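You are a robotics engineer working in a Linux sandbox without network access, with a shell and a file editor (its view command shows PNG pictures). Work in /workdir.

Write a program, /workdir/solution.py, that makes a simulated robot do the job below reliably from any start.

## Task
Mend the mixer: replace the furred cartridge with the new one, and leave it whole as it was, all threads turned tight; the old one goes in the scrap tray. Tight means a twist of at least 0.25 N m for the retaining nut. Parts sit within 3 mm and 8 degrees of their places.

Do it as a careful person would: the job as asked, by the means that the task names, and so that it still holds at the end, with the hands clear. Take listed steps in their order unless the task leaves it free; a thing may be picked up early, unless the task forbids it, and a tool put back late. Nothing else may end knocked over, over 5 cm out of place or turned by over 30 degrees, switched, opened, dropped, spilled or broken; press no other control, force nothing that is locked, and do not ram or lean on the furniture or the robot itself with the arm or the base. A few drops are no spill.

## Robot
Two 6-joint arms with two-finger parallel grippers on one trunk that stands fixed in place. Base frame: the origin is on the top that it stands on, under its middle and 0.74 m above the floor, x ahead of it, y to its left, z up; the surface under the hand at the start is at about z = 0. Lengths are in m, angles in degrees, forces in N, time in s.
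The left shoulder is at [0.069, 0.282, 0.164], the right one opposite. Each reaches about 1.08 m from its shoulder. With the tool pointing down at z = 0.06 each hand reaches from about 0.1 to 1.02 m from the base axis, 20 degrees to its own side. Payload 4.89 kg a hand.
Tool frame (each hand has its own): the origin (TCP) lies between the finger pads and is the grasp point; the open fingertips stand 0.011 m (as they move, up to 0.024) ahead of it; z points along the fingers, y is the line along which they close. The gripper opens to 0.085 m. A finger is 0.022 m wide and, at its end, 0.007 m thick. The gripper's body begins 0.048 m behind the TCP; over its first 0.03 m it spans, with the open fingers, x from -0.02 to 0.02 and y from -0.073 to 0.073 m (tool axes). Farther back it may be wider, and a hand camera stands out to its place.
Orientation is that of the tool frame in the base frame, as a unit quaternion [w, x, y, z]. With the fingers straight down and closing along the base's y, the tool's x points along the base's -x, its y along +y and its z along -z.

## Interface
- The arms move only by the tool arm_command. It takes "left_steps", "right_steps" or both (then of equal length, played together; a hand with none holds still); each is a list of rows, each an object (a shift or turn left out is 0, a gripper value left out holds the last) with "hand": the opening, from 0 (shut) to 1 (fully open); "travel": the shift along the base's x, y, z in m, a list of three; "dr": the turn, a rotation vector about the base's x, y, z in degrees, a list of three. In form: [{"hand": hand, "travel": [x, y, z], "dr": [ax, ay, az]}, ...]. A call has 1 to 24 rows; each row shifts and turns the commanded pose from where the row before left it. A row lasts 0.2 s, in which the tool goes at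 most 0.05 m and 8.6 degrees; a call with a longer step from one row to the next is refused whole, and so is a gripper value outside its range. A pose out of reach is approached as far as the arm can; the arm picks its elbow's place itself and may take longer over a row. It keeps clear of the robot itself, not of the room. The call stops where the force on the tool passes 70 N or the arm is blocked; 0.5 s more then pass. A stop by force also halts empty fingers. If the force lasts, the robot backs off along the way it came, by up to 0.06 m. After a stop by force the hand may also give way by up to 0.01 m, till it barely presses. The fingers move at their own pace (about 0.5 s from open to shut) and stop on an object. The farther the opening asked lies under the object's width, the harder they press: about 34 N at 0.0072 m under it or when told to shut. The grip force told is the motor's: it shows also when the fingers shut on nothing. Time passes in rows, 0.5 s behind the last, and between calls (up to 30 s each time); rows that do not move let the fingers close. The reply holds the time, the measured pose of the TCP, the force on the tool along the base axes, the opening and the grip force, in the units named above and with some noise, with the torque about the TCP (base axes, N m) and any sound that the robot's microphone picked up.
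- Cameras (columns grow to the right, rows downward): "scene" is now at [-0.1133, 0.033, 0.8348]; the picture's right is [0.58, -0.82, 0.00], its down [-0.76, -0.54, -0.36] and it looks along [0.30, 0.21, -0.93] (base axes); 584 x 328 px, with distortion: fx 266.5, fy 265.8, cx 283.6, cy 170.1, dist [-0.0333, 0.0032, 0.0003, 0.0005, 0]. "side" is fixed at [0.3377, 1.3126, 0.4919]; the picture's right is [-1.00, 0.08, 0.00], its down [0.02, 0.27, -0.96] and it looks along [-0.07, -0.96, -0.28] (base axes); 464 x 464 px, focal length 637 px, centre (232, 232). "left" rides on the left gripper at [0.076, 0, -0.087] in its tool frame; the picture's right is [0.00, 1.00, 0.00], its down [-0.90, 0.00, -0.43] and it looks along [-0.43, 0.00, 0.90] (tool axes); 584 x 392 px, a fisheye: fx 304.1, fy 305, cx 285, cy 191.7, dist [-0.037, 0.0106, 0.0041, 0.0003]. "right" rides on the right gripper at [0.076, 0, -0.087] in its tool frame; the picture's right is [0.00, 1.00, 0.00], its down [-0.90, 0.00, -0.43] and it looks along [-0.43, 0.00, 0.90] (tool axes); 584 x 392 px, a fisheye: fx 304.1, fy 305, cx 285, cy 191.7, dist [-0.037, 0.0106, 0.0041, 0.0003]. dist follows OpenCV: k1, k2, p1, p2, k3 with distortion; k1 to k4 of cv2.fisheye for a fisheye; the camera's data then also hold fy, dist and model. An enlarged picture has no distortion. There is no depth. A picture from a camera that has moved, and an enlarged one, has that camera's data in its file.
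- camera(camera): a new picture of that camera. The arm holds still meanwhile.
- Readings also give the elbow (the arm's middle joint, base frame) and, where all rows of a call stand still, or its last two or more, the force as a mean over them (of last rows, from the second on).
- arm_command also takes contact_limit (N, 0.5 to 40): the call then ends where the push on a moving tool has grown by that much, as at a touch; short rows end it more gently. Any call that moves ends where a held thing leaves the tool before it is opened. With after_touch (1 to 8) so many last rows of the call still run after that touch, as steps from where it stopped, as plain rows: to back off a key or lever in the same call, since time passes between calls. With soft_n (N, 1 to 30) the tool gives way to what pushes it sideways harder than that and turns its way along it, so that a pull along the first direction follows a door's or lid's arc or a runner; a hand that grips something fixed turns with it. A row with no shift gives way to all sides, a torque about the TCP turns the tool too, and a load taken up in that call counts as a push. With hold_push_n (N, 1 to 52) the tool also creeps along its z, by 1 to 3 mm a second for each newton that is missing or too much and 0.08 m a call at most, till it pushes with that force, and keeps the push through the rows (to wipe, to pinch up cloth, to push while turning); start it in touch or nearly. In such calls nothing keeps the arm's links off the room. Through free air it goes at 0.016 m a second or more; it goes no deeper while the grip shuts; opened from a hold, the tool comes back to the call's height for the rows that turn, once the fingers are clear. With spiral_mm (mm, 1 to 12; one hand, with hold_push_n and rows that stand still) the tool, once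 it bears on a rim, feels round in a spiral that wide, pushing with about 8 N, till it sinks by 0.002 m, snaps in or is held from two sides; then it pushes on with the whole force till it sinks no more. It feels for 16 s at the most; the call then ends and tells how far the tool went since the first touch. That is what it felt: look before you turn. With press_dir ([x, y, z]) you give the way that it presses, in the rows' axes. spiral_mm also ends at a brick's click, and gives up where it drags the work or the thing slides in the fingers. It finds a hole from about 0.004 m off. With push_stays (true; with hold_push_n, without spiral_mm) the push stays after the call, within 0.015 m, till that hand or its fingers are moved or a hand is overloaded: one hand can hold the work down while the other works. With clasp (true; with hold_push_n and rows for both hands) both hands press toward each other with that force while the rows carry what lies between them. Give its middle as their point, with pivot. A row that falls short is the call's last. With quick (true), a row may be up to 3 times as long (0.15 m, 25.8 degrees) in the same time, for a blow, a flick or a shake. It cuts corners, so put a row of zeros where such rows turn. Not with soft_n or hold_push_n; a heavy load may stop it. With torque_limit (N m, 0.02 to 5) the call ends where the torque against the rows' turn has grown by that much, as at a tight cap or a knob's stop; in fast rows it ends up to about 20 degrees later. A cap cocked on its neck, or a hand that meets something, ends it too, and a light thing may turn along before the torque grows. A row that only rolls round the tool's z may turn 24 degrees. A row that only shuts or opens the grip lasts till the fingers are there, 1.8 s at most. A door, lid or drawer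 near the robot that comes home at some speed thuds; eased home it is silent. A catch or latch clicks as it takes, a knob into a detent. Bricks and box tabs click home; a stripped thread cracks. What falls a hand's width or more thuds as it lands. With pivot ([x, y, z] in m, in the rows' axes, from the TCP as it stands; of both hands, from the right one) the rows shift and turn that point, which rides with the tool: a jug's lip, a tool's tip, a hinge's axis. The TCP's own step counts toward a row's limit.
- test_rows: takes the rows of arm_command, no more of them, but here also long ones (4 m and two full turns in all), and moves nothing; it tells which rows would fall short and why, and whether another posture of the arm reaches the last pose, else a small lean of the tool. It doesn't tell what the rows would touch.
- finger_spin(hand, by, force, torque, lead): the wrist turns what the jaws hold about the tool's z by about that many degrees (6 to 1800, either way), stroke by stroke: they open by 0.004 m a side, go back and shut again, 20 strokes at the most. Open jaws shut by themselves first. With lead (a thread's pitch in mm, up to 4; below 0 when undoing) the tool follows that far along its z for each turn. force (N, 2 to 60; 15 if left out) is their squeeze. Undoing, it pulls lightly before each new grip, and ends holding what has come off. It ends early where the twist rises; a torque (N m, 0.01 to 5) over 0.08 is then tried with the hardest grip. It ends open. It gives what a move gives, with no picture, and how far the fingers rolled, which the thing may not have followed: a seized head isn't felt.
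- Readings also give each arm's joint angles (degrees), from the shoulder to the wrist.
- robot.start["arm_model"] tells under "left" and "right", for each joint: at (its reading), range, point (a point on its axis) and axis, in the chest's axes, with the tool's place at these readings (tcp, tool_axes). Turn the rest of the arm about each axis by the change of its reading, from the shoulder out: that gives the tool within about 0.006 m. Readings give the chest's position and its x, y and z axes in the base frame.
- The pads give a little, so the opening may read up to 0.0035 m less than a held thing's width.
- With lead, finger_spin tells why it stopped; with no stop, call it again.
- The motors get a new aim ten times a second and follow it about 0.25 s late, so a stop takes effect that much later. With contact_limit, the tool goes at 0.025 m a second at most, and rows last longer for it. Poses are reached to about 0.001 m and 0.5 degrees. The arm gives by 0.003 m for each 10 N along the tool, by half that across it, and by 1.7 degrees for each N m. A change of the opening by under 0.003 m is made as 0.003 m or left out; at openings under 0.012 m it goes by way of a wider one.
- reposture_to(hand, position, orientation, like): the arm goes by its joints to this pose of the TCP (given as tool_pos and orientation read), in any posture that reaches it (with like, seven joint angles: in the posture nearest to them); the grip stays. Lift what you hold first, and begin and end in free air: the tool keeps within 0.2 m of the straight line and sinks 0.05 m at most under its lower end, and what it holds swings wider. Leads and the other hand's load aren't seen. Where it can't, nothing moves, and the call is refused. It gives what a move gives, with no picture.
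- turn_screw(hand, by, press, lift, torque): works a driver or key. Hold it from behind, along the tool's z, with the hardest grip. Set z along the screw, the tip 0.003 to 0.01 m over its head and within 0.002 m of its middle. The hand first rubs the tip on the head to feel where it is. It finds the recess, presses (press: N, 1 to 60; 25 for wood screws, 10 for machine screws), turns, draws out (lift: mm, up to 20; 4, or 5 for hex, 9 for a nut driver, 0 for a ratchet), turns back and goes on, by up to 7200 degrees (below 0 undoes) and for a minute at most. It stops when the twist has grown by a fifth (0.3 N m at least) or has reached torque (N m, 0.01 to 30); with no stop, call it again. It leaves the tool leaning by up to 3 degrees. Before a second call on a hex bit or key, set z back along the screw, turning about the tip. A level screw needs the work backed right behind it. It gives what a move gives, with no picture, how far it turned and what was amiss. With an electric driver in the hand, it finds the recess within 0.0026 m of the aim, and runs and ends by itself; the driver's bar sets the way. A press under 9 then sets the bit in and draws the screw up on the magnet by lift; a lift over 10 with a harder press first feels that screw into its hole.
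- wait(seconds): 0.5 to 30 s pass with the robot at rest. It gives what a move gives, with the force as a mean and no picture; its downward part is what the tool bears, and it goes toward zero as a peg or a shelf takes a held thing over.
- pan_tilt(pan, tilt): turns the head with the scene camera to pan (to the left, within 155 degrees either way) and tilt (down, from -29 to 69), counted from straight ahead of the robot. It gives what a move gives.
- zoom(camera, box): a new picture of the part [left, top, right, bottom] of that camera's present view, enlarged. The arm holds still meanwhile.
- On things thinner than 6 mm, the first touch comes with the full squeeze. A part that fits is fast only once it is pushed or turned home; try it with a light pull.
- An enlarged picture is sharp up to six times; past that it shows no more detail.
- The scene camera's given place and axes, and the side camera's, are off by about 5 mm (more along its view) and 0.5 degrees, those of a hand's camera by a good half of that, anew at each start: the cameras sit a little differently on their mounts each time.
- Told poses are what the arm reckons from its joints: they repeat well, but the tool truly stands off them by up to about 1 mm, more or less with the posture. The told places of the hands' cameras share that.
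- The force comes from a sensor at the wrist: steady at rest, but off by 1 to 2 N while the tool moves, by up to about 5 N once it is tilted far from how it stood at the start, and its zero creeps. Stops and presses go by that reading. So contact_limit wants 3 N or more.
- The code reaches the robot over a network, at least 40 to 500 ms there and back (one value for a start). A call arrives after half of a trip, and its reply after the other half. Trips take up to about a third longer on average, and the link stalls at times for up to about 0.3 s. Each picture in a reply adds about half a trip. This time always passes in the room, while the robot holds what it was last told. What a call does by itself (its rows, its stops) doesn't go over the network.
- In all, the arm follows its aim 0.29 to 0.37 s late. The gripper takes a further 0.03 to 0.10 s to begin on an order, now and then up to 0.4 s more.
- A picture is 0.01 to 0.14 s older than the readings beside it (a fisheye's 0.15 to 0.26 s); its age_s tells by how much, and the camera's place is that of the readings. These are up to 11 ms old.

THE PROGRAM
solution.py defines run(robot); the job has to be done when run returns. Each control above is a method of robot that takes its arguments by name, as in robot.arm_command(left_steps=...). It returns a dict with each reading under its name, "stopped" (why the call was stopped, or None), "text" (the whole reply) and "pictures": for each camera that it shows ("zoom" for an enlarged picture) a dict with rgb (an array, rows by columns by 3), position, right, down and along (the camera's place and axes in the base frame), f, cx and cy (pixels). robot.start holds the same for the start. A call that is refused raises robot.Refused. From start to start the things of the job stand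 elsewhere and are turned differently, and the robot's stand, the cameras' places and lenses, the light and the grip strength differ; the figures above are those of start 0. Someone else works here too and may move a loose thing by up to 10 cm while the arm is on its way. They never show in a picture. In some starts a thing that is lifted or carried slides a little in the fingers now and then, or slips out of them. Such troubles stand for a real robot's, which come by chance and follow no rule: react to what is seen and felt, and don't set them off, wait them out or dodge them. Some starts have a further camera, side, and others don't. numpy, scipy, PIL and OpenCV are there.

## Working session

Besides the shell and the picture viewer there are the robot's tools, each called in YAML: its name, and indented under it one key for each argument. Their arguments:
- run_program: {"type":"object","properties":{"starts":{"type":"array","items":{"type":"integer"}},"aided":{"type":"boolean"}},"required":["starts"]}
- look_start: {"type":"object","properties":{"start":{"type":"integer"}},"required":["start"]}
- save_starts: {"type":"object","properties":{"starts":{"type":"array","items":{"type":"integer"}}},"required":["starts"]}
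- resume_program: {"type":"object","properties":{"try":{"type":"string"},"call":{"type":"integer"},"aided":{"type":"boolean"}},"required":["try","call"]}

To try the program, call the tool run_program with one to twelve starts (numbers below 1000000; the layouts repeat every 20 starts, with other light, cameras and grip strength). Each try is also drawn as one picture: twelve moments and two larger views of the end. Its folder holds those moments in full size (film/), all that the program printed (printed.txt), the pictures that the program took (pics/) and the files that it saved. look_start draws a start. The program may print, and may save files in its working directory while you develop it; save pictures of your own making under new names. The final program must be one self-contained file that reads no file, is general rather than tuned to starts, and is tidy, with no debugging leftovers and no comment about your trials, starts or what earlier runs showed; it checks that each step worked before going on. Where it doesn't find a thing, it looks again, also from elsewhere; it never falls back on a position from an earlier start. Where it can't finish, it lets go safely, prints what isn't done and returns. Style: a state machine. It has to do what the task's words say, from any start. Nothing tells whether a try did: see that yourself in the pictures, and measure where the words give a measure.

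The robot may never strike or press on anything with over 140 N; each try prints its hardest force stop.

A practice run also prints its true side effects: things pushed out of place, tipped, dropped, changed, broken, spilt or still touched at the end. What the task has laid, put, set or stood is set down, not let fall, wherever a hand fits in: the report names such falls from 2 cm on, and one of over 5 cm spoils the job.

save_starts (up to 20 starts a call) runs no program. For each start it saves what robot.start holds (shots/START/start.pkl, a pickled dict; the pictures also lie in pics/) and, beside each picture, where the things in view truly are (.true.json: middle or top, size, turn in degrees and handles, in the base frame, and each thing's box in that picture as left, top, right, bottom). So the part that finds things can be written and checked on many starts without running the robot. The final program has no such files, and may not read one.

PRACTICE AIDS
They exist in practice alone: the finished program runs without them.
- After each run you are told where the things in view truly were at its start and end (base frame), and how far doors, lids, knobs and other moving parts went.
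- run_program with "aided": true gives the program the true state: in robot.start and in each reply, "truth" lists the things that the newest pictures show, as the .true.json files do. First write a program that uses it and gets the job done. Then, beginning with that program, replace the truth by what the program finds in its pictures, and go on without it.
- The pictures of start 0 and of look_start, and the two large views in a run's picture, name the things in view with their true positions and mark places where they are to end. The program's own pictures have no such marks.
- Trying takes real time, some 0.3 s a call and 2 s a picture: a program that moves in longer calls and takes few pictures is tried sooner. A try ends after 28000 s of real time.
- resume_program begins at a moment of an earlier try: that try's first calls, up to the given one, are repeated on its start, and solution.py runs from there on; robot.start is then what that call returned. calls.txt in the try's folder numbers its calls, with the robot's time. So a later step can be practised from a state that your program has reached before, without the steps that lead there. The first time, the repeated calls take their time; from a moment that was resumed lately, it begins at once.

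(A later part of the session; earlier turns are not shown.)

```bash
cd /workdir && ls && wc -l src/* && cat b.sh final.sh && cat src/f_job.py
```

```text
__pycache__
b.sh
crop.py
dev
final.sh
inj.sh
lg.sh
lib.py
mk.sh
mont.py
pics
rs.sh
runs
shots
sm.sh
solution.py
src
src_ctx3
start0
tr.sh
v
x.sh
   87 src/a_geom.py
  242 src/b_shapes.py
  275 src/c_vision.py
  219 src/d_arm.py
   57 src/dev.py
   89 src/e_bench.py
  629 src/f_job.py
 1598 total
#!/bin/sh
cd /workdir/src; cat a_geom.py b_shapes.py c_vision.py d_arm.py e_bench.py f_job.py dev.py > ../solution.py; cd /tmp; python3 -m pyflakes /workdir/solution.py 2>/dev/null; python3 -m py_compile /workdir/solution.py
#!/bin/sh
# the deliverable: no dev lines
cd /workdir/src; cat a_geom.py b_shapes.py c_vision.py d_arm.py e_bench.py f_job.py | grep -v '# dev$' > ../solution.py; python3 -m py_compile /workdir/solution.py
# ----------------------------------------------------------------------------- the job

OVER_MIXER = 0.235          # the height from which the hand looks at the mixer
STANDOFF = 0.065            # how far back from a grasp it looks at a part
HOVER = 0.031               # how high a part is brought to where it is put down
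PITCH, NUT_TURN = 0.0015, 1090
TIGHT = 0.4                 # N m
ATTEMPTS = 8                # troubles with one part before the job is given up
AWAY, NEAR = 140, 10        # bearings of the left hand from its shoulder
MEETING = frame((0.40, 0.15, 0.42), 70) @ turned((0, 90, 0))    # where a part changes hands


class Job:
    """The state machine.  The right hand does the work; the left helps to turn a fallen part upright."""

    def __init__(self, robot):
        self.robot, self.left, self.right = robot, Arm(robot, "left"), Arm(robot, "right")
        self.bench = Bench([self.left.base, self.right.base])
        self.steps = ([(part, "off") for part in (LEVER, DOME, NUT, RING, OLD)]
                      + [(part, "on") for part in (NEW, RING, NUT, DOME, LEVER)])
        self.parked = self.surveyed = self.calibrated = False
        self.pan, self.head_error = 0, np.eye(4)
        self.troubles, self.nut_open, self.lost_at, self.found = Counter(), 0, None, None

    @property
    def part(self):
        return self.steps[0][0] if self.steps else OLD

    @property
    def dismantling(self):
        return self.steps[0][1] == "off"

    # ---- ways

    def travel(self, arm, goal, opening=None, rest=0):
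        """Goes to the goal in an arch over what stands in the way."""
        things, arch = [CLUTTER, *self.bench.obstacles()], []
        poses = arm.way(arm.pose, goal, pace=0.01)
        for k, pose in enumerate(poses if len(poses) > 2 else []):
            points = np.vstack([arm.hull(pose, arm.opening), arm.hull(pose, opening or arm.opening)])
            lift = max(0.0, shortfall(points, things, 0.022, 0.012))
            while len(arch) > 1 and ((arch[-1][1] - arch[-2][1]) * (k - arch[-1][0])
                                     <= (lift - arch[-1][1]) * (arch[-1][0] - arch[-2][0])):
                arch.pop()
            arch.append((k, lift))
        arm.move(*[raised(poses[k], lift) for k, lift in arch if lift > 0], goal, opening=opening, rest=rest)

    def swing_left(self, bearing):
        """Brings the left hand round its shoulder, high above the table."""
        left = self.left
        x, y = left.pose[:2, 3] - left.base
        poses = [downward([*left.base + 0.5 * frame(yaw=yaw)[:2, 0], 0.45], 0)
                 for yaw in np.linspace(np.degrees(np.arctan2(y, x)), bearing, 6)]
        poses = [downward(pose[:3, 3], left.heading(pose) + 180) for pose in poses]
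        self.travel(left, poses[0])
        left.move(*poses[1:])

    def choose(self, arm, options, purpose):
        """The cheapest of these options that leaves the hand room and is in reach."""
        things = self.bench.obstacles()
        options = sorted((option for option in options if option.pose[2, 2] < -0.75), key=lambda option: option.cost)
        roomy = (option for margin in (0.008, 0.004, 0.001) for option in options
                 if arm.spans(option.pose) and shortfall(arm.hull(option.pose, option.opening), things, margin) < 0)
        refused = []
        for option in roomy:
            if len(refused) > 30:
                break
            if not any(alike(option.pose, pose, 0.015, 12) for pose in refused) and not any(alike(option.pose, pose, 0.07, 12) for pose in arm.barred):
                if arm.reaches(backed(option.pose, STANDOFF), raised(option.pose, -0.02)):
                    return option
                refused.append(option.pose)
                LOG('  unreachable', option.pose[:3, 3], round(yaw_of(option.pose)))  # dev
        raise Cramped(f"the hand finds no way to {purpose}")

    def choose_grasp(self, part, pose, grasps):
        options = []
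        for grasp in grasps:
            turns = range(-180, 180, 15) if part is not LEVER else (0, 15, -15, 30, -30, 180) if grasp is part.grasp else (0,)
            for turn in turns:
                goal = pose @ frame(yaw=turn) @ grasp.pose
                awkward = abs(turn) / 400 if grasp is part.grasp else 2 + goal[2, 2] + abs(wrapped(yaw_of(goal) - 180)) / 900
                options.append(Option(grasp.cost + awkward, goal, grasp.width + LEEWAY, grasp))
        return self.choose(self.right, options, f"take the {part.name}")

    def choose_spot(self, arm):
        """The pose in which to put down what the arm holds."""
        part, spots, options = arm.load, self.bench.spots(arm.load), []
        leans = (0, 90, -90) if part is OLD else (0, 28, -28) if arm.held[2, 2] > -0.75 else (0,)
        for attitude in attitudes(leans, 360):
            for yaw in range(0, 360, 45):
                goal = part.resting(frame(yaw=yaw) @ attitude, (0, 0, 0.005)) @ inv(arm.held)
                options += [Option(cost + abs(wrapped(yaw_of(goal) - 180)) / 400, frame(place) @ goal, arm.opening + LEEWAY, None)
                            for cost, place in spots]
        return raised(self.choose(arm, options, f"put the {part.name} down").pose @ arm.held, -0.005)

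    # ---- looks

    def overview(self):
        """A picture of the whole table from the head."""
        self.travel(self.right, downward((0.45, 0, 0.42), 180))
        self.robot.pan_tilt(pan=self.pan, tilt=62)
        lens = self.robot.camera(camera="scene")["pictures"]["scene"]
        table = View(lens, camera_pose(lens)).pixels(corners((0.05, 0.75), (-0.44, 0.58), (0,)))
        picture = zoom(self.robot, "scene", lens, table)
        return View(picture, self.head_error @ camera_pose(picture))

    def see_mixer(self, turn=0.0):
        """Goes over the mixer and takes its pose anew."""
        arm, bench = self.right, self.bench
        for reach in (0.018, 0.006):
            self.travel(arm, bench.mixer @ downward((0, 0, OVER_MIXER), turn), None if arm.load else arm.STROKE, rest=2)
            load = placed([tube(arm.load.radius + 0.002, -0.002, arm.load.height)], arm.pose @ arm.held) if arm.load else []
            view = arm.look(apply(bench.mixer, np.vstack([PLATE_BOX, (0, 0, STEM_TOP)])), load)
            pose, quality = best(fit([view], PLATE, bench.mixer, (8, 8, 0.3, 0.01, 0.01, 4), far) for far in (0.005, reach))
            TAG(view, 'mixer', pose=pose); d = inv(bench.mixer) @ pose; LOG('  mixer', round(quality, 2), (d[:3, 3] * 1000).round(2), round(yaw_of(d), 2))  # dev
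            if quality < 0.6:
                break
            shift = norm((pose - bench.mixer)[:2, 3])
            bench.mixer = raised(pose, bench.mixer[2, 3] - pose[2, 3])
            if shift < 0.004:
                return
        raise Moved("the mixer is not where it was")

    def see_seated(self, part):
        """How far the topmost part of the mixer stands over its seat."""
        self.see_mixer()
        seat = self.bench.seat(part)
        self.bench.mounted.remove(part)
        view = self.right.look(apply(seat, grown(part.box, 0.012)), self.bench.solids())
        pose, quality = best(fit([view], part.shape, raised(seat, rise), (0.3, 0.3, 3, 0.5, 0.5, part.swivel), 0.003)
                             for rise in (0, part.play))
        TAG(view, 'seated ' + part.name, pose=pose, seat=seat); d = inv(seat) @ pose; LOG('  seated', round(quality, 2), (d[:3, 3] * 1000).round(2), rotation_between(np.eye(4), d).round(1))  # dev
        if quality < 0.4:
            raise Trouble(f"the {part.name} is not seen on the mixer")
        self.bench.mounted.append(part)
        return pose[2, 3] - seat[2, 3]

    def see_held(self):
        """Takes the pose of the part in the right hand anew; tells whether it could."""
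        arm = self.right
        part = arm.load
        shape = {NEW: LUGGED, LEVER: HUB}.get(part, part.shape) if arm.grasp is part.grasp else part.shape
        view = arm.look(apply(arm.pose @ arm.held, grown(part.box, 0.012)))
        tool, spread = view.pose @ inv(arm.mount), (2.5, 2, 2.5, 2, 3, part.swivel)
        fits = [fit([view], shape, tool @ arm.held, spread, 0.002)]
        if fits[0][1] < 0.9:
            slides = [nudge((x, 0, z, 0, pitch, 0)) for x, z, pitch in corners((-4, 0, 4), (-6, -2, 2, 6), (-7, 0, 7))]
            fits += [fit([view], shape, tool @ slide @ arm.held, spread, 0.003) for slide in slides]
            fits += [fit([view], shape, pose, spread, 0.0015) for pose, _, _ in ranked(fits)[:4]]
        pose, quality = best(fits)
        TAG(view, 'held ' + part.name, pose=pose, guess=tool @ arm.held); d = inv(tool @ arm.held) @ pose; LOG('  held', round(quality, 2), (d[:3, 3] * 1000).round(2), rotation_between(np.eye(4), d).round(1))  # dev
        if quality > 0.5:
            arm.held = inv(tool) @ pose
        return quality > 0.5

    def look_down_on(self, part, pose, margin):
        """A picture of a standing part from where the hand would set out to take it."""
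        arm = self.right
        goal = self.choose_grasp(part, pose, [part.grasp, *part.pinches]).pose
        self.bench.places[part] = pose
        self.travel(arm, backed(goal, STANDOFF), arm.STROKE, rest=2)
        del self.bench.places[part]
        return arm.look(apply(pose, grown(part.outline, margin + 0.01)))

    def see_standing(self, part, pose):
        """The pose of a loose part that was left at about that pose."""
        half = 0.06 if part is NEW else 0.02
        view = self.look_down_on(part, pose, half)
        turns = range(0, 360, 10) if part is LEVER else (0, 30, 60) if part.swivel > 1 else (0,)
        pose, quality = find(view, part.shape, [pose @ frame(yaw=turn) for turn in turns], half, (2, 2, 0.01, 0.01, 0.01, 2 * part.swivel))
        TAG(view, 'loose ' + part.name, pose=pose); LOG('  loose', round(quality, 2), (pose[:3, 3] * 1000).round(1), round(yaw_of(pose), 1))  # dev
        if quality < 0.55:
            raise Trouble(f"the {part.name} is not where it was")
        return pose

    def see_lug(self, pose):
        """The pose of the standing new cartridge, turned to its lug."""
        spread = (2, 2, 0.01, 0.01, 0.01, 6)
        for turn in (0, 120, -120):
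            view = self.look_down_on(NEW, frame(pose[:3, 3], yaw_of(self.right.pose) + turn), 0.015)
            lugged = find_lug(view, fit([view], NEW.shape, pose, spread, 0.003)[0])
            TAG(view, 'lug', pose=lugged)  # dev
            if lugged is not None:
                lugged, quality, _ = fit([view], LUGGED, lugged, spread, 0.0015)
                LOG('  lug', round(quality, 2), (lugged[:3, 3] * 1000).round(1), round(yaw_of(lugged), 1))  # dev
                if quality > 0.6:
                    return lugged
        raise Trouble("the lug of the new cartridge does not show")

    def see_lost(self, part, place, floors):
        """Looks at a place from two sides; gives the part's likeliest pose there and how well it fits."""
        arm, solids, views = self.right, self.bench.solids(), []
        middle = np.r_[place, floors[0] + 0.015]
        poses = [(back + abs(pitch) / 300 + abs(yaw - 180) / 3000, frame(middle, yaw) @ turned((0, pitch, 0)) @ downward((0, 0, back), 0))
                 for yaw in range(0, 360, 30) for pitch in (0, 20, -20, 38, -38) for back in (0.1, 0.14, 0.2)]
        for _ in range(2):
            eyes = [view.pose[:3, 3] - middle for view in views]
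            options = []
            for cost, pose in poses:
                eye = (pose @ arm.mount)[:3, 3]
                if all(np.dot(eye - middle, other) < 0.87 * norm(eye - middle) * norm(other) for other in eyes):
                    blind = hidden(middle + corners((-0.02, 0.02), (-0.02, 0.02), (0,)), eye, solids).mean()
                    options.append(Option(cost + blind, pose, arm.STROKE, None))
            self.travel(arm, self.choose(arm, options, "look there").pose, arm.STROKE, rest=2)
            reach = (-0.05 - part.extent, 0.05 + part.extent)
            views.append(arm.look(middle + corners(reach, reach, (0, 0.02)), solids))
            TAG(views[-1], 'lost ' + part.name, place=place, floors=floors, mixer=self.bench.mixer, mounted=[p.name for p in self.bench.mounted], places={p.name: q for p, q in self.bench.places.items()})  # dev
        pose, quality = locate(views, part, [np.r_[place, floor] for floor in floors], solids)
        LOG('  lost', place.round(3), round(floors[0], 3), round(quality, 2), (apply(pose, part.middle) * 1000).round(), 'lean', round(lean_of(pose)), 'yaw', round(yaw_of(pose)))  # dev
        mistaken = any(norm(apply(pose, part.middle) - apply(at, other.middle)) < 0.015 for other, at in self.bench.places.items())
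        return pose, 0.0 if mistaken else quality

    def see_scrap(self):
        """Goes over the scrap tray and takes its pose anew."""
        arm, bench = self.right, self.bench
        self.travel(arm, downward(bench.scrap[:3, 3] + (0.03, 0, 0.2), 180), rest=2)
        view = arm.look(apply(bench.scrap, corners((-0.15, 0.15), (-0.15, 0.15), (0,))))
        TAG(view, 'scrap')  # dev
        table = Map(view, TRAY_RIM)
        tray, score = table.rectangle(table.red, 0.13, 0.12)
        LOG('  scrap', round(score, 2), tray[:2, 3], bench.scrap[:2, 3])  # dev
        if score < 0.6:
            raise Moved("the scrap tray is not where it was")
        bench.scrap = tray

    # ---- handwork

    def take(self, arm, part, grasp, goal):
        self.travel(arm, backed(goal, 0.045), grasp.width + LEEWAY)
        if arm.feel(goal, 8, 0.005):
            if norm((arm.pose - goal)[:3, 3]) > 0.003:
                arm.move(backed(goal, 0.045))
                raise Trouble(f"the fingers met something on their way to the {part.name}")
            arm.shift(0.004)
        arm.close(part, grasp)

    def lift(self, height):
        """Lifts the held part with care; lets it go if it is caught."""
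        arm = self.right
        if arm.feel(raised(arm.pose, height), 8, 0.002):
            arm.shift(min(arm.push, 0) / arm.STIFFNESS)
            arm.release()
            raise Trouble(f"the {self.part.name} is stuck")

    def pull(self):
        """Draws a push fit off, harder each time, and rocks it a little."""
< truncated lines 284-356 >
...risk, torque_limit=0.25)
            if not stiff and brisk < 280:
                stiff = self.turn_nut(brisk - 288, 6, torque_limit=0.2)
            LOG('  screwed', round(self.nut_open), stiff, arm.twist, arm.push)  # dev
            for _ in range(12 * stiff):
                arm.play([row(turn=(0, 0, -2)), {}, {}])
                if abs(arm.twist) > TIGHT:
                    LOG('  tight', arm.twist)  # dev
                    return arm.release()
        raise Trouble("the nut does not get tight")

    # ---- states: each returns the next

    def resume(self):
        """Goes on from where things are."""
        bench, right, part = self.bench, self.right, self.part
        LOG('==', part.name, self.steps[0][1] if self.steps else 'end', right.reading['time'], 'call', self.robot.n)  # dev
        if right.load in bench.mounted:
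            right.release()
        if self.left.load:
            return self.lay_down
        if not self.parked:
            return self.park
        if not self.surveyed:
            return self.survey
        if not self.calibrated:
            return self.calibrate
        if not self.steps:
            return self.finish
        if right.load:
            return self.hand_over if right.grasp.turns and part is not OLD else self.lay_down
        if part in bench.mounted:
            return self.unfasten if self.dismantling else self.fasten
        if part not in bench.places:
            return self.search
        if not self.dismantling:
            return self.pick_up
        self.steps.pop(0)
        return self.resume

    def park(self):
        self.left.move(backed(self.left.pose, 0.04))
        self.swing_left(AWAY)
        self.parked = True
        return self.resume

    def survey(self):
        for pan in (0, 12, -12):
            self.pan = pan
            view = self.overview()
            TAG(view, 'survey')  # dev
            if self.bench.survey(view):
                self.surveyed = True
                return self.resume
        raise Trouble("the mixer and its trays are not all seen")

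    def calibrate(self):
        """Finds how the cameras of the right hand and the head sit on their mounts, from three looks at the mixer."""
        arm, bench, views = self.right, self.bench, []
        self.travel(arm, bench.mixer @ downward((0, 0, 0.25), 0), rest=2)
        roll = arm.roll(arm.pose)
        for turn in (0, 72, -144) if abs(roll) < 95 else -np.sign(roll) * np.array([0, 72, 72]):
            if turn:
                arm.spin(turn)
                arm.play([{}])
            views.append(arm.look(apply(bench.mixer, np.vstack([PLATE_BOX, corners((-0.03, 0.03), (-0.03, 0.03), (0.18,))]))))
            TAG(views[-1], 'cal')  # dev
        mixer, quality, change = fit(views, WHOLE_MIXER, bench.mixer, (15, 15, 0.1, 0.15, 0.15, 3), 0.018, (3, 3, 5, 0.4, 0.4, 0.4))
        LOG('cal', round(quality, 2), (change[:3, 3] * 1000).round(1), rotation_between(np.eye(4), change).round(2), mixer[:3, 3], round(yaw_of(mixer), 1))  # dev
        arm.spin(roll - arm.roll(arm.pose))
        if quality < 0.7:
            raise Moved("the mixer is not where it was")
        arm.mount, self.head_error = arm.mount @ change, frame((mixer - bench.mixer)[:3, 3])
        self.calibrated, self.surveyed = True, False
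        return self.resume

    def unfasten(self):
        arm, part = self.right, self.part
        if part is OLD:
            self.see_scrap()
        self.see_seated(part)
        if part is NUT:
            self.unscrew()
        else:
            self.take(arm, part, part.grasp, self.bench.seat(part) @ part.grasp.pose)
        if part in (LEVER, DOME):
            self.pull()
        self.lift(0.012)
        self.bench.mounted.remove(part)
        arm.rise_to(STEM_TOP + 0.008 + part.grasp.pose[2, 3])
        if part is NUT:
            arm.spin(30 - arm.roll(arm.pose))
        return self.carry_low if part is OLD else self.lay_down

    def carry_low(self):
        """Brings the old cartridge down beside the scrap tray and in just over the rim, so that it cannot fall far into it."""
        arm = self.right
        spot = raised(self.choose_spot(arm), HOVER)
        beside = [frame(0.11 * frame(yaw=yaw)[:3, 0]) @ spot @ inv(arm.held) for yaw in range(0, 360, 20)]
        options = [Option(norm((pose - arm.pose)[:3, 3]), pose, arm.opening, None) for pose in beside]
        self.travel(arm, self.choose(arm, options, "come down beside the scrap tray").pose, rest=1)
        self.see_held()
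        arm.move(raised(arm.pose, (spot @ inv(arm.held))[2, 3] - arm.height))
        arm.feel(spot @ inv(arm.held), 4, 0.005)
        return self.lay_down

    def lay_down(self):
        arm = self.left if self.left.load else self.right
        part = arm.load
        spot = self.choose_spot(arm)
        self.travel(arm, raised(spot, HOVER) @ inv(arm.held), rest=1)
        if arm is self.right:
            self.see_held()
        if arm.feel(raised(spot, 0.008) @ inv(arm.held), 4, 0.005):
            self.bench.others.append(Prism(level(spot, 0), 0, 0, 0, 0.03, 0.04))
            raise Trouble(f"something lies where the {part.name} was to go")
        if not arm.feel(raised(spot, -0.012) @ inv(arm.held), 4, 0.001):
            raise Trouble(f"the {part.name} does not reach the table")
        pose = arm.pose @ arm.held
        LOG('  laid', spot[:3, 3].round(3), ((pose - spot)[:3, 3] * 1000).round(1), round(yaw_of(arm.pose)))  # dev
        arm.release()
        self.bench.places[part] = frame([*pose[:2, 3], spot[2, 3]], rotation=spot[:3, :3]) if part is OLD else level(pose, 0)
        arm.move(backed(arm.pose, 0.045))
        return self.resume

    def pick_up(self):
        arm, part = self.right, self.part
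        pose = self.see_standing(part, self.bench.places.pop(part))
        if part is NEW:
            pose = self.see_lug(pose)
        choice = self.choose_grasp(part, pose, [part.grasp, *part.pinches])
        self.take(arm, part, choice.grasp, choice.pose)
        upright = choice.grasp is part.grasp
        if upright and part in (NEW, LEVER):
            arm.held = inv(choice.pose) @ pose
        self.lift(0.012)
        return self.put_on if upright else self.resume

    def put_on(self):
        arm, part = self.right, self.part
        self.see_mixer(yaw_of(arm.pose) - yaw_of(arm.pose @ arm.held))
        if not self.see_held():
            raise Trouble(f"the {part.name} is not seen in the fingers")
        goal = self.bench.seat(part) @ inv(arm.held)
        arm.move(raised(goal, (0.131 if part is NEW else STEM_TOP + 0.004) - part.seat), rest=1)
        for limit in (6, 8, 10, 12):
            arm.feel(raised(goal, -0.004), limit, 0.0025)
            LOG('  seat', ((arm.pose - goal)[:3, 3] * 1000).round(1), arm.push)  # dev
            if arm.height - goal[2, 3] < part.play:
                arm.release()
                self.bench.mounted.append(part)
                arm.rise_to(OVER_MIXER)
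                return self.fasten
            arm.shift(0.002)
        self.lift(0.02)
        raise Trouble(f"the {part.name} does not go on")

    def fasten(self):
        arm, part = self.right, self.part
        if part in (NUT, DOME, LEVER):
            self.see_seated(part)
        if part in (DOME, LEVER):
            self.press_home(part)
        if part is NUT:
            self.screw()
            arm.rise_to(OVER_MIXER)
            arm.spin(arm.roll(self.bench.mixer @ NUT.grasp.pose) - arm.roll(arm.pose))
        return self.inspect

    def inspect(self):
        part = self.part
        if self.see_seated(part) > 0.002:
            self.steps.insert(0, (part, "off"))
            raise Trouble(f"the {part.name} does not sit home")
        if part in (DOME, LEVER) and self.right.click == "pop":
            raise Trouble(f"the {part.name} has sprung loose")
        self.steps.pop(0)
        return self.resume

    def search(self):
        """Looks for a part that has slipped or been moved: where the table has changed, on the mixer, and all around."""
        bench, part = self.bench, self.part
        view = self.overview()
        TAG(view, 'scene ' + part.name)  # dev
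        changes = Map(view, 0.012).changes(bench.table, bench.solids())
        likely = ([(place, (0.002, PLATE_TOP)) for place in changes]
                  + [(bench.mixer[:2, 3], (part.seat, part.seat + 0.012, part.seat + 0.025))])
        around = [(self.lost_at + shift[:2], (0.002, PLATE_TOP)) for shift in corners((0, 0.07, -0.07), (0, 0.07, -0.07), (0,))]
        LOG('  changes', np.round(changes, 3).tolist(), 'lost at', self.lost_at)  # dev
        sightings = [(None, 0.8 * part.sure)]
        for place, floors in sorted(likely, key=lambda spot: norm(spot[0] - self.lost_at)) + around:
            with suppress(Cramped):
                sightings.append(self.see_lost(part, place, floors))
            self.found, quality = best(sightings)
            if quality > part.sure:
                break
        if self.found is None:
            raise Trouble(f"the {part.name} is not to be found")
        self.lost_at = apply(self.found, part.middle)[:2]
        return self.retrieve

    def retrieve(self):
        """Deals with the found part by how it lies."""
        bench, part, pose = self.bench, self.part, self.found
        if bench.on_seat(part, pose):
            bench.mounted.append(part)
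        elif part is OLD and bench.in_scrap(part, pose) and self.troubles[part] > 2:
            bench.places[part] = pose
        elif part is not OLD and lean_of(pose) < 8 and pose[2, 3] < PLATE_TOP + 0.004 and self.troubles[part] < 2:
            bench.places[part] = level(pose, min((0, TRAY_FLOOR, PLATE_TOP), key=lambda floor: abs(floor - pose[2, 3])))
        else:
            try:
                choice = self.choose_grasp(part, pose, part.pinches)
            except Cramped:
                return self.drag
            LOG('  pinch', choice.grasp.pose[:3, 3], choice.grasp.pose[:3, 2], 'tool', choice.pose[:3, 2], round(yaw_of(choice.pose)))  # dev
            self.take(self.right, part, choice.grasp, choice.pose)
            self.lift(0.04)
        return self.resume

    def drag(self):
        """Draws a part that the fingers cannot get round into the open, with the fingertips on it."""
        arm, part, opening = self.right, self.part, 0.013
        middle = apply(self.found, (0, 0, min(part.height / 2, 0.015)))
        top = np.r_[middle[:2], apply(self.found, part.box)[:, 2].max()]
        goal = self.choose(arm, [Option(abs(pitch) / 30 + abs(yaw - 180) / 400,
                                        frame(top, yaw) @ turned((0, pitch, 0)) @ downward((0, 0, FINGERTIP), 0), opening, None)
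                                 for yaw in range(0, 360, 15) for pitch in (0, 15, -15, 30, -30)], f"get at the {part.name}").pose
        way = self.bench.way_out(middle)
        LOG('  drag', top, way, goal[:3, 2], round(yaw_of(goal)))  # dev
        self.travel(arm, backed(goal, 0.02), opening)
        if arm.feel(backed(goal, -0.035), 4, 0.003):
            arm.play(arm.rows([frame(way) @ arm.pose], 0.005), hold_push_n=5)
        arm.move(backed(arm.pose, 0.06))
        self.lost_at = middle[:2] + way[:2]
        raise Trouble(f"the {part.name} lay too close to something to be taken")

    def hand_over(self):
        """The left hand takes from its top a part that the right holds from below or from the side."""
        left, right, part = self.left, self.right, self.part
        options = []
        for roll in range(0, 360, 30):
            for turn in right.grasp.turns:
                pose = MEETING @ frame(yaw=roll)
                give, take = pose @ inv(right.held), pose @ frame(yaw=turn) @ part.grasp.pose
                if right.spans(give) and left.spans(take) and give[2, 2] < 0.3:
                    cameras = norm((give @ right.mount - take @ left.mount)[:3, 3])
                    options.append(((abs(right.roll(give)) + abs(left.roll(take))) / 400 + give[2, 2] - 5 * cameras, give, turn))
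        if not options:
            raise Trouble(f"the hands find no way to turn the {part.name} over")
        _, give, turn = min(options, key=lambda option: option[0])
        LOG('  give', give[:3, 2], round(right.roll(give)), turn)  # dev
        self.travel(right, downward(MEETING[:3, 3] - (0, 0.1, 0), 180))
        right.move(give, rest=2)
        self.see_held()
        self.parked = False
        self.swing_left(NEAR)
        take = right.pose @ right.held @ frame(yaw=turn) @ part.grasp.pose
        left.move(backed(take, 0.12))
        self.take(left, part, part.grasp, take)
        right.release()
        right.move(backed(right.pose, 0.08), downward((0.40, -0.22, 0.55), 180))
        left.move(downward(MEETING[:3, 3], 180))
        return self.lay_down

    def finish(self):
        """Makes sure that the old cartridge is still in the scrap tray, and takes the hand away."""
        bench = self.bench
        self.see_scrap()
        pose = bench.places[OLD]
        view = self.right.look(apply(pose, grown(OLD.box, 0.04)))
        pose, quality = find(view, OLD.shape, [pose], 0.03, (3, 3, 3, 4, 4, 10))
        TAG(view, 'finish', pose=pose); LOG('  finish', round(quality, 2), (pose[:3, 3] * 1000).round(1))  # dev
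        if quality < 0.45 or not bench.in_scrap(OLD, pose):
            del bench.places[OLD]
            self.steps.append((OLD, "off"))
            raise Trouble("the old cartridge is not seen in the scrap tray")
        self.right.rise_to(0.3)
        print("The mixer is mended.")

    def give_up(self):
        """Puts down what is held, takes the hands away and tells what is left to do."""
        for arm in (self.left, self.right):
            with suppress(Trouble, self.robot.Refused):
                if arm.load and arm.load not in self.bench.mounted:
                    self.lay_down()
            with suppress(Trouble, self.robot.Refused):
                if arm.load:
                    arm.feel(raised(arm.pose, -arm.height), 4, 0.004)
                    arm.release()
                arm.rise_to(OVER_MIXER)
        left = [f"take the {part.name} off" if way == "off" else f"put the {part.name} on" for part, way in self.steps]
        print("Not done:", ", ".join(left) or "the last look into the scrap tray")

    def run(self):
        state = self.resume
        while state:
            try:
                state = state()
            except (Trouble, self.robot.Refused) as trouble:
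                print(f"Trouble: {trouble}")
                self.troubles[self.part] += 1
                self.surveyed &= not isinstance(trouble, Moved)
                if state not in (self.search, self.retrieve, self.drag):
                    self.lost_at = (self.right if self.parked else self.left).pose[:2, 3]
                state = self.resume if self.troubles[self.part] < ATTEMPTS else self.give_up
        LOG('end', self.right.reading['time'])  # dev


def run(robot):
    Job(robot).run()
```

```bash
cd /workdir && cat src/d_arm.py
```

```text
# ----------------------------------------------------------------------------- moving

class Trouble(Exception):
    """A step did not work out."""


class Moved(Trouble):
    """The mixer or a tray is not where it was."""


class Cramped(Trouble):
    """The hand has no room or reach for it."""


# A pose that the tool might take, with how awkward that is, the opening there and the grasp if it is one.
Option = namedtuple("Option", "cost pose opening grasp")


def row(shift=(0, 0, 0), turn=(0, 0, 0)):
    return {"travel": [float(v) for v in shift], "dr": [float(v) for v in turn]}


def zoom(robot, camera, lens, pixels):
    size = np.array(lens["rgb"].shape[1::-1])
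    low = np.clip(pixels.min(0), 0, size - 40)
    high = np.clip(pixels.max(0), low + 40, size)
    return robot.zoom(camera=camera, box=[float(v) for v in (*low, *high)])["pictures"]["zoom"]


def hand_points(opening):
    """Points on the fingers, their links, the gripper's body, the camera and the stem, in the tool's frame."""
    half, across = opening / 2, np.linspace(-1, 1, 3)
    return np.vstack([corners(0.011 * across, (-half - 0.008, -half, half, half + 0.008), (FINGERTIP, 0)),
                      corners(0.018 * across, (-half - 0.035, -half - 0.02, half + 0.02, half + 0.035), (-0.012,)),
                      corners(0.022 * across, np.linspace(-0.075, 0.075, 7), (-0.045,)),
                      corners((0.055, 0.08, 0.105), 0.03 * across, (-0.062,)),
                      corners(0.04 * across, 0.04 * across, (-0.078, -0.13, -0.19))])


class Arm:
    """One arm and the part that it holds (load), with how it took it (grasp) and the part's pose in the tool (held).

    click is the last sound of a push fit: a snap as it takes, a pop as it lets go.
    barred lists the poses that the arm has failed to get to.
    """
    STROKE = 0.085                                           # the gripper's widest opening
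    STIFFNESS = 3300.0                                       # N to the metre along the tool
    WRIST_BACK, WRIST_IN, WRIST_SIDE = 0.242, 0.1, 0.133     # from the TCP to the forearm's end

    def __init__(self, robot, side):
        self.robot, self.side, self.outward = robot, side, 1 if side == "left" else -1
        self.reading, self.barred = robot.start, []
        self.load = self.grasp = self.held = self.click = None
        self.base = np.array(robot.start["arm_model"][side]["point"][0][:2])
        self.shoulder = np.r_[self.base, robot.start["chest position"][2]]
        self.lens = robot.start["pictures"][side]
        self.mount = self.told_mount = inv(self.pose) @ camera_pose(self.lens)

    @property
    def pose(self):
        w, x, y, z = self.reading[self.side + "_orientation"]
        return frame(self.reading[self.side + "_tool_pos"], rotation=Rotation.from_quat([x, y, z, w]).as_matrix())

    @property
    def height(self):
        return self.reading[self.side + "_tool_pos"][2]

    @property
    def force(self):
        return np.array(self.reading[self.side + "_force"])

    @property
    def push(self):
        """The upward force on the tool."""
        return self.force[2]

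    @property
    def twist(self):
        return self.reading[self.side + "_moment"][2]

    @property
    def opening(self):
        return self.reading[self.side + "_gripper_width"]

    # ---- geometry

    def heading(self, pose):
        """The yaw of the arm's plane with the tool at that pose."""
        x, y = backed(pose, self.WRIST_BACK)[:2, 3] - self.base
        return np.degrees(np.arctan2(y, x) + self.outward * np.arcsin(min(1.0, self.WRIST_SIDE / np.hypot(x, y))))

    def wrist(self, pose):
        """A frame at the tool's root: x leads to the next joint, y from there to the forearm's end."""
        across = frame(yaw=self.heading(pose))[:3, 1]
        inward = np.cross(across, pose[:3, 2])
        axes = np.array([inward / norm(inward), self.outward * across, (0, 0, 1)]).T
        return frame(backed(pose, self.WRIST_BACK)[:3, 3], rotation=axes)

    def roll(self, pose):
        """How far the last joint is from the middle of its range."""
        inward = self.wrist(pose)[:3, 0]
        return np.degrees(np.arctan2(inward @ pose[:3, 1], inward @ pose[:3, 0]))

    def hull(self, pose, opening):
        """Points on the hand, on its load and under the wrist."""
        load = apply(self.held, self.load.outline) if self.load else np.empty((0, 3))
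        return np.vstack([apply(pose, hand_points(opening)), apply(pose, load),
                          apply(self.wrist(pose), corners((0.06, 0.1, 0.14), (0, 0.06, 0.12, 0.18), (-0.042,)))])

    def spans(self, pose):
        """Whether the pose is within the lengths of the links and the range of the last joint."""
        wrist = self.wrist(pose)
        return (norm(apply(wrist, (self.WRIST_IN, self.WRIST_SIDE, 0)) - self.shoulder) < 0.795
                and norm(wrist[:2, 3] - self.base) > 0.21 and abs(self.roll(pose)) < 165)

    def reaches(self, *goals):
        """Whether the arm can go through the goals."""
        rows = self.rows(goals, pace=0.1, swing=45)
        return "fall short" not in self.robot.test_rows(**{self.side + "_steps": rows})["text"]

    def way(self, start, goal, pace=0.048, swing=8.3):
        """Poses a row apart from start to goal, turning the way that the last joint can."""
        ends = []
        for pose in (start, goal):
            about = self.heading(pose) + 180 + self.roll(pose)
            yaw = about + wrapped(yaw_of(pose) - about)
            ends.append(np.r_[pose[:3, 3], rotation_between(downward((0, 0, 0), yaw), pose), yaw])
        change = ends[1] - ends[0]
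        count = int(np.ceil(max(norm(change[:3]) / pace, (norm(change[3:6]) + abs(change[6])) / swing, 1e-6)))
        return [frame(at[:3]) @ turned(at[3:6]) @ downward((0, 0, 0), at[6]) for at in np.linspace(*ends, count + 1)]

    def rows(self, goals, pace=0.048, swing=8.3):
        poses = [self.pose]
        for goal in goals:
            poses += self.way(poses[-1], goal, pace, swing)[1:]
        return [row(b[:3, 3] - a[:3, 3], rotation_between(a, b)) for a, b in zip(poses, poses[1:])]

    # ---- motion

    def play(self, rows, **options):
        """Plays the rows; tells whether a touch or a twist has ended them."""
        for first in range(0, len(rows), 24):
            self.reading = self.robot.arm_command(**{self.side + "_steps": rows[first:first + 24]}, **options)
            stopped = self.reading["stopped"]
            for heard in re.findall("heard: (.*)", self.reading["text"]):
                self.click = [self.click, *re.findall("snap|pop", heard)][-1]
            if self.load and (self.opening < self.grasp.width - 3 * MM or "left the tool" in (stopped or "")):
                name = self.load.name
                self.release()
                raise Trouble(f"the {name} has slipped from the fingers")
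            if stopped:
                return True
        return False

    def move(self, *goals, opening=None, rest=0):
        """Goes through free air."""
        for way in (goals, goals[-1:]):
            rows = self.rows(way) + [{}] * rest
            if opening is not None:
                rows[0] = dict(rows[0], hand=self.share(opening))
            if self.play(rows):
                raise Trouble(f"the {self.side} arm was stopped: {self.reading['stopped']}")
            if alike(self.pose, goals[-1], 0.004, 2.5):
                return
            LOG('  short', ((self.pose - goals[-1])[:3, 3] * 1000).round(1), rotation_between(goals[-1], self.pose).round(1))  # dev
        self.barred.append(goals[-1])
        raise Cramped(f"the {self.side} arm fell short")

    def rise_to(self, height):
        if self.height < height:
            self.move(raised(self.pose, height - self.height))

    def feel(self, goal, limit, pace):
        """Goes toward the goal till it touches something; tells whether it did."""
        return self.play(self.rows([goal], pace), contact_limit=limit)

    def shift(self, height, aside=(0, 0)):
        """Goes up or down a little, whatever holds it, and settles."""
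        self.play([row(np.r_[aside, height] / 2)] * 2 + [{}] * 2)

    def spin(self, angle, lead=0.0, pace=24, **options):
        """Turns about the upright, rising by lead for each turn; tells whether a twist has ended it."""
        count = int(np.ceil(max(abs(angle) / pace, 1e-6)))
        return self.play([row((0, 0, lead * angle / 360 / count), (0, 0, angle / count))] * count + [{}], **options)

    # ---- fingers

    def share(self, opening):
        return float(np.clip(opening / self.STROKE, 0, 1))

    def grip(self, opening):
        self.play([{"hand": self.share(opening)}])

    def close(self, part, grasp):
        self.grip(grasp.width - part.squeeze)
        if abs(self.opening - grasp.width) > 2.5 * MM:
            self.release()
            raise Trouble(f"the fingers have missed the {part.name}")
        self.load, self.grasp, self.held = part, grasp, inv(grasp.pose)

    def release(self):
        self.load = None
        self.grip(self.opening + LEEWAY)

    # ---- camera

    def look(self, points, blinds=()):
        """An enlarged picture of those points from the hand's camera."""
        local = apply(inv(self.pose @ self.mount), points)
        aside = np.maximum(norm(local[:, :2], axis=1, keepdims=True), 1e-9)
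        pixels = self.lens["f"] * np.arctan2(aside, local[:, 2:]) * local[:, :2] / aside
        picture = zoom(self.robot, self.side, self.lens, pixels + (self.lens["cx"], self.lens["cy"]))
        tool = frame(self.pose[:3, 3], rotation=(camera_pose(picture) @ inv(self.told_mount))[:3, :3])
        half = self.opening / 2
        fingers = [block(-0.0125, 0.0125, y, y + 0.012, -0.03, 0.026) for y in (half + 0.0003, -half - 0.0123)]
        links = [block(-0.022, 0.022, y, y + 0.04, -0.08, -0.005) for y in (half + 0.0003, -half - 0.0403)]
        return View(picture, tool @ self.mount, [*blinds, *placed(fingers + links, tool)])
```

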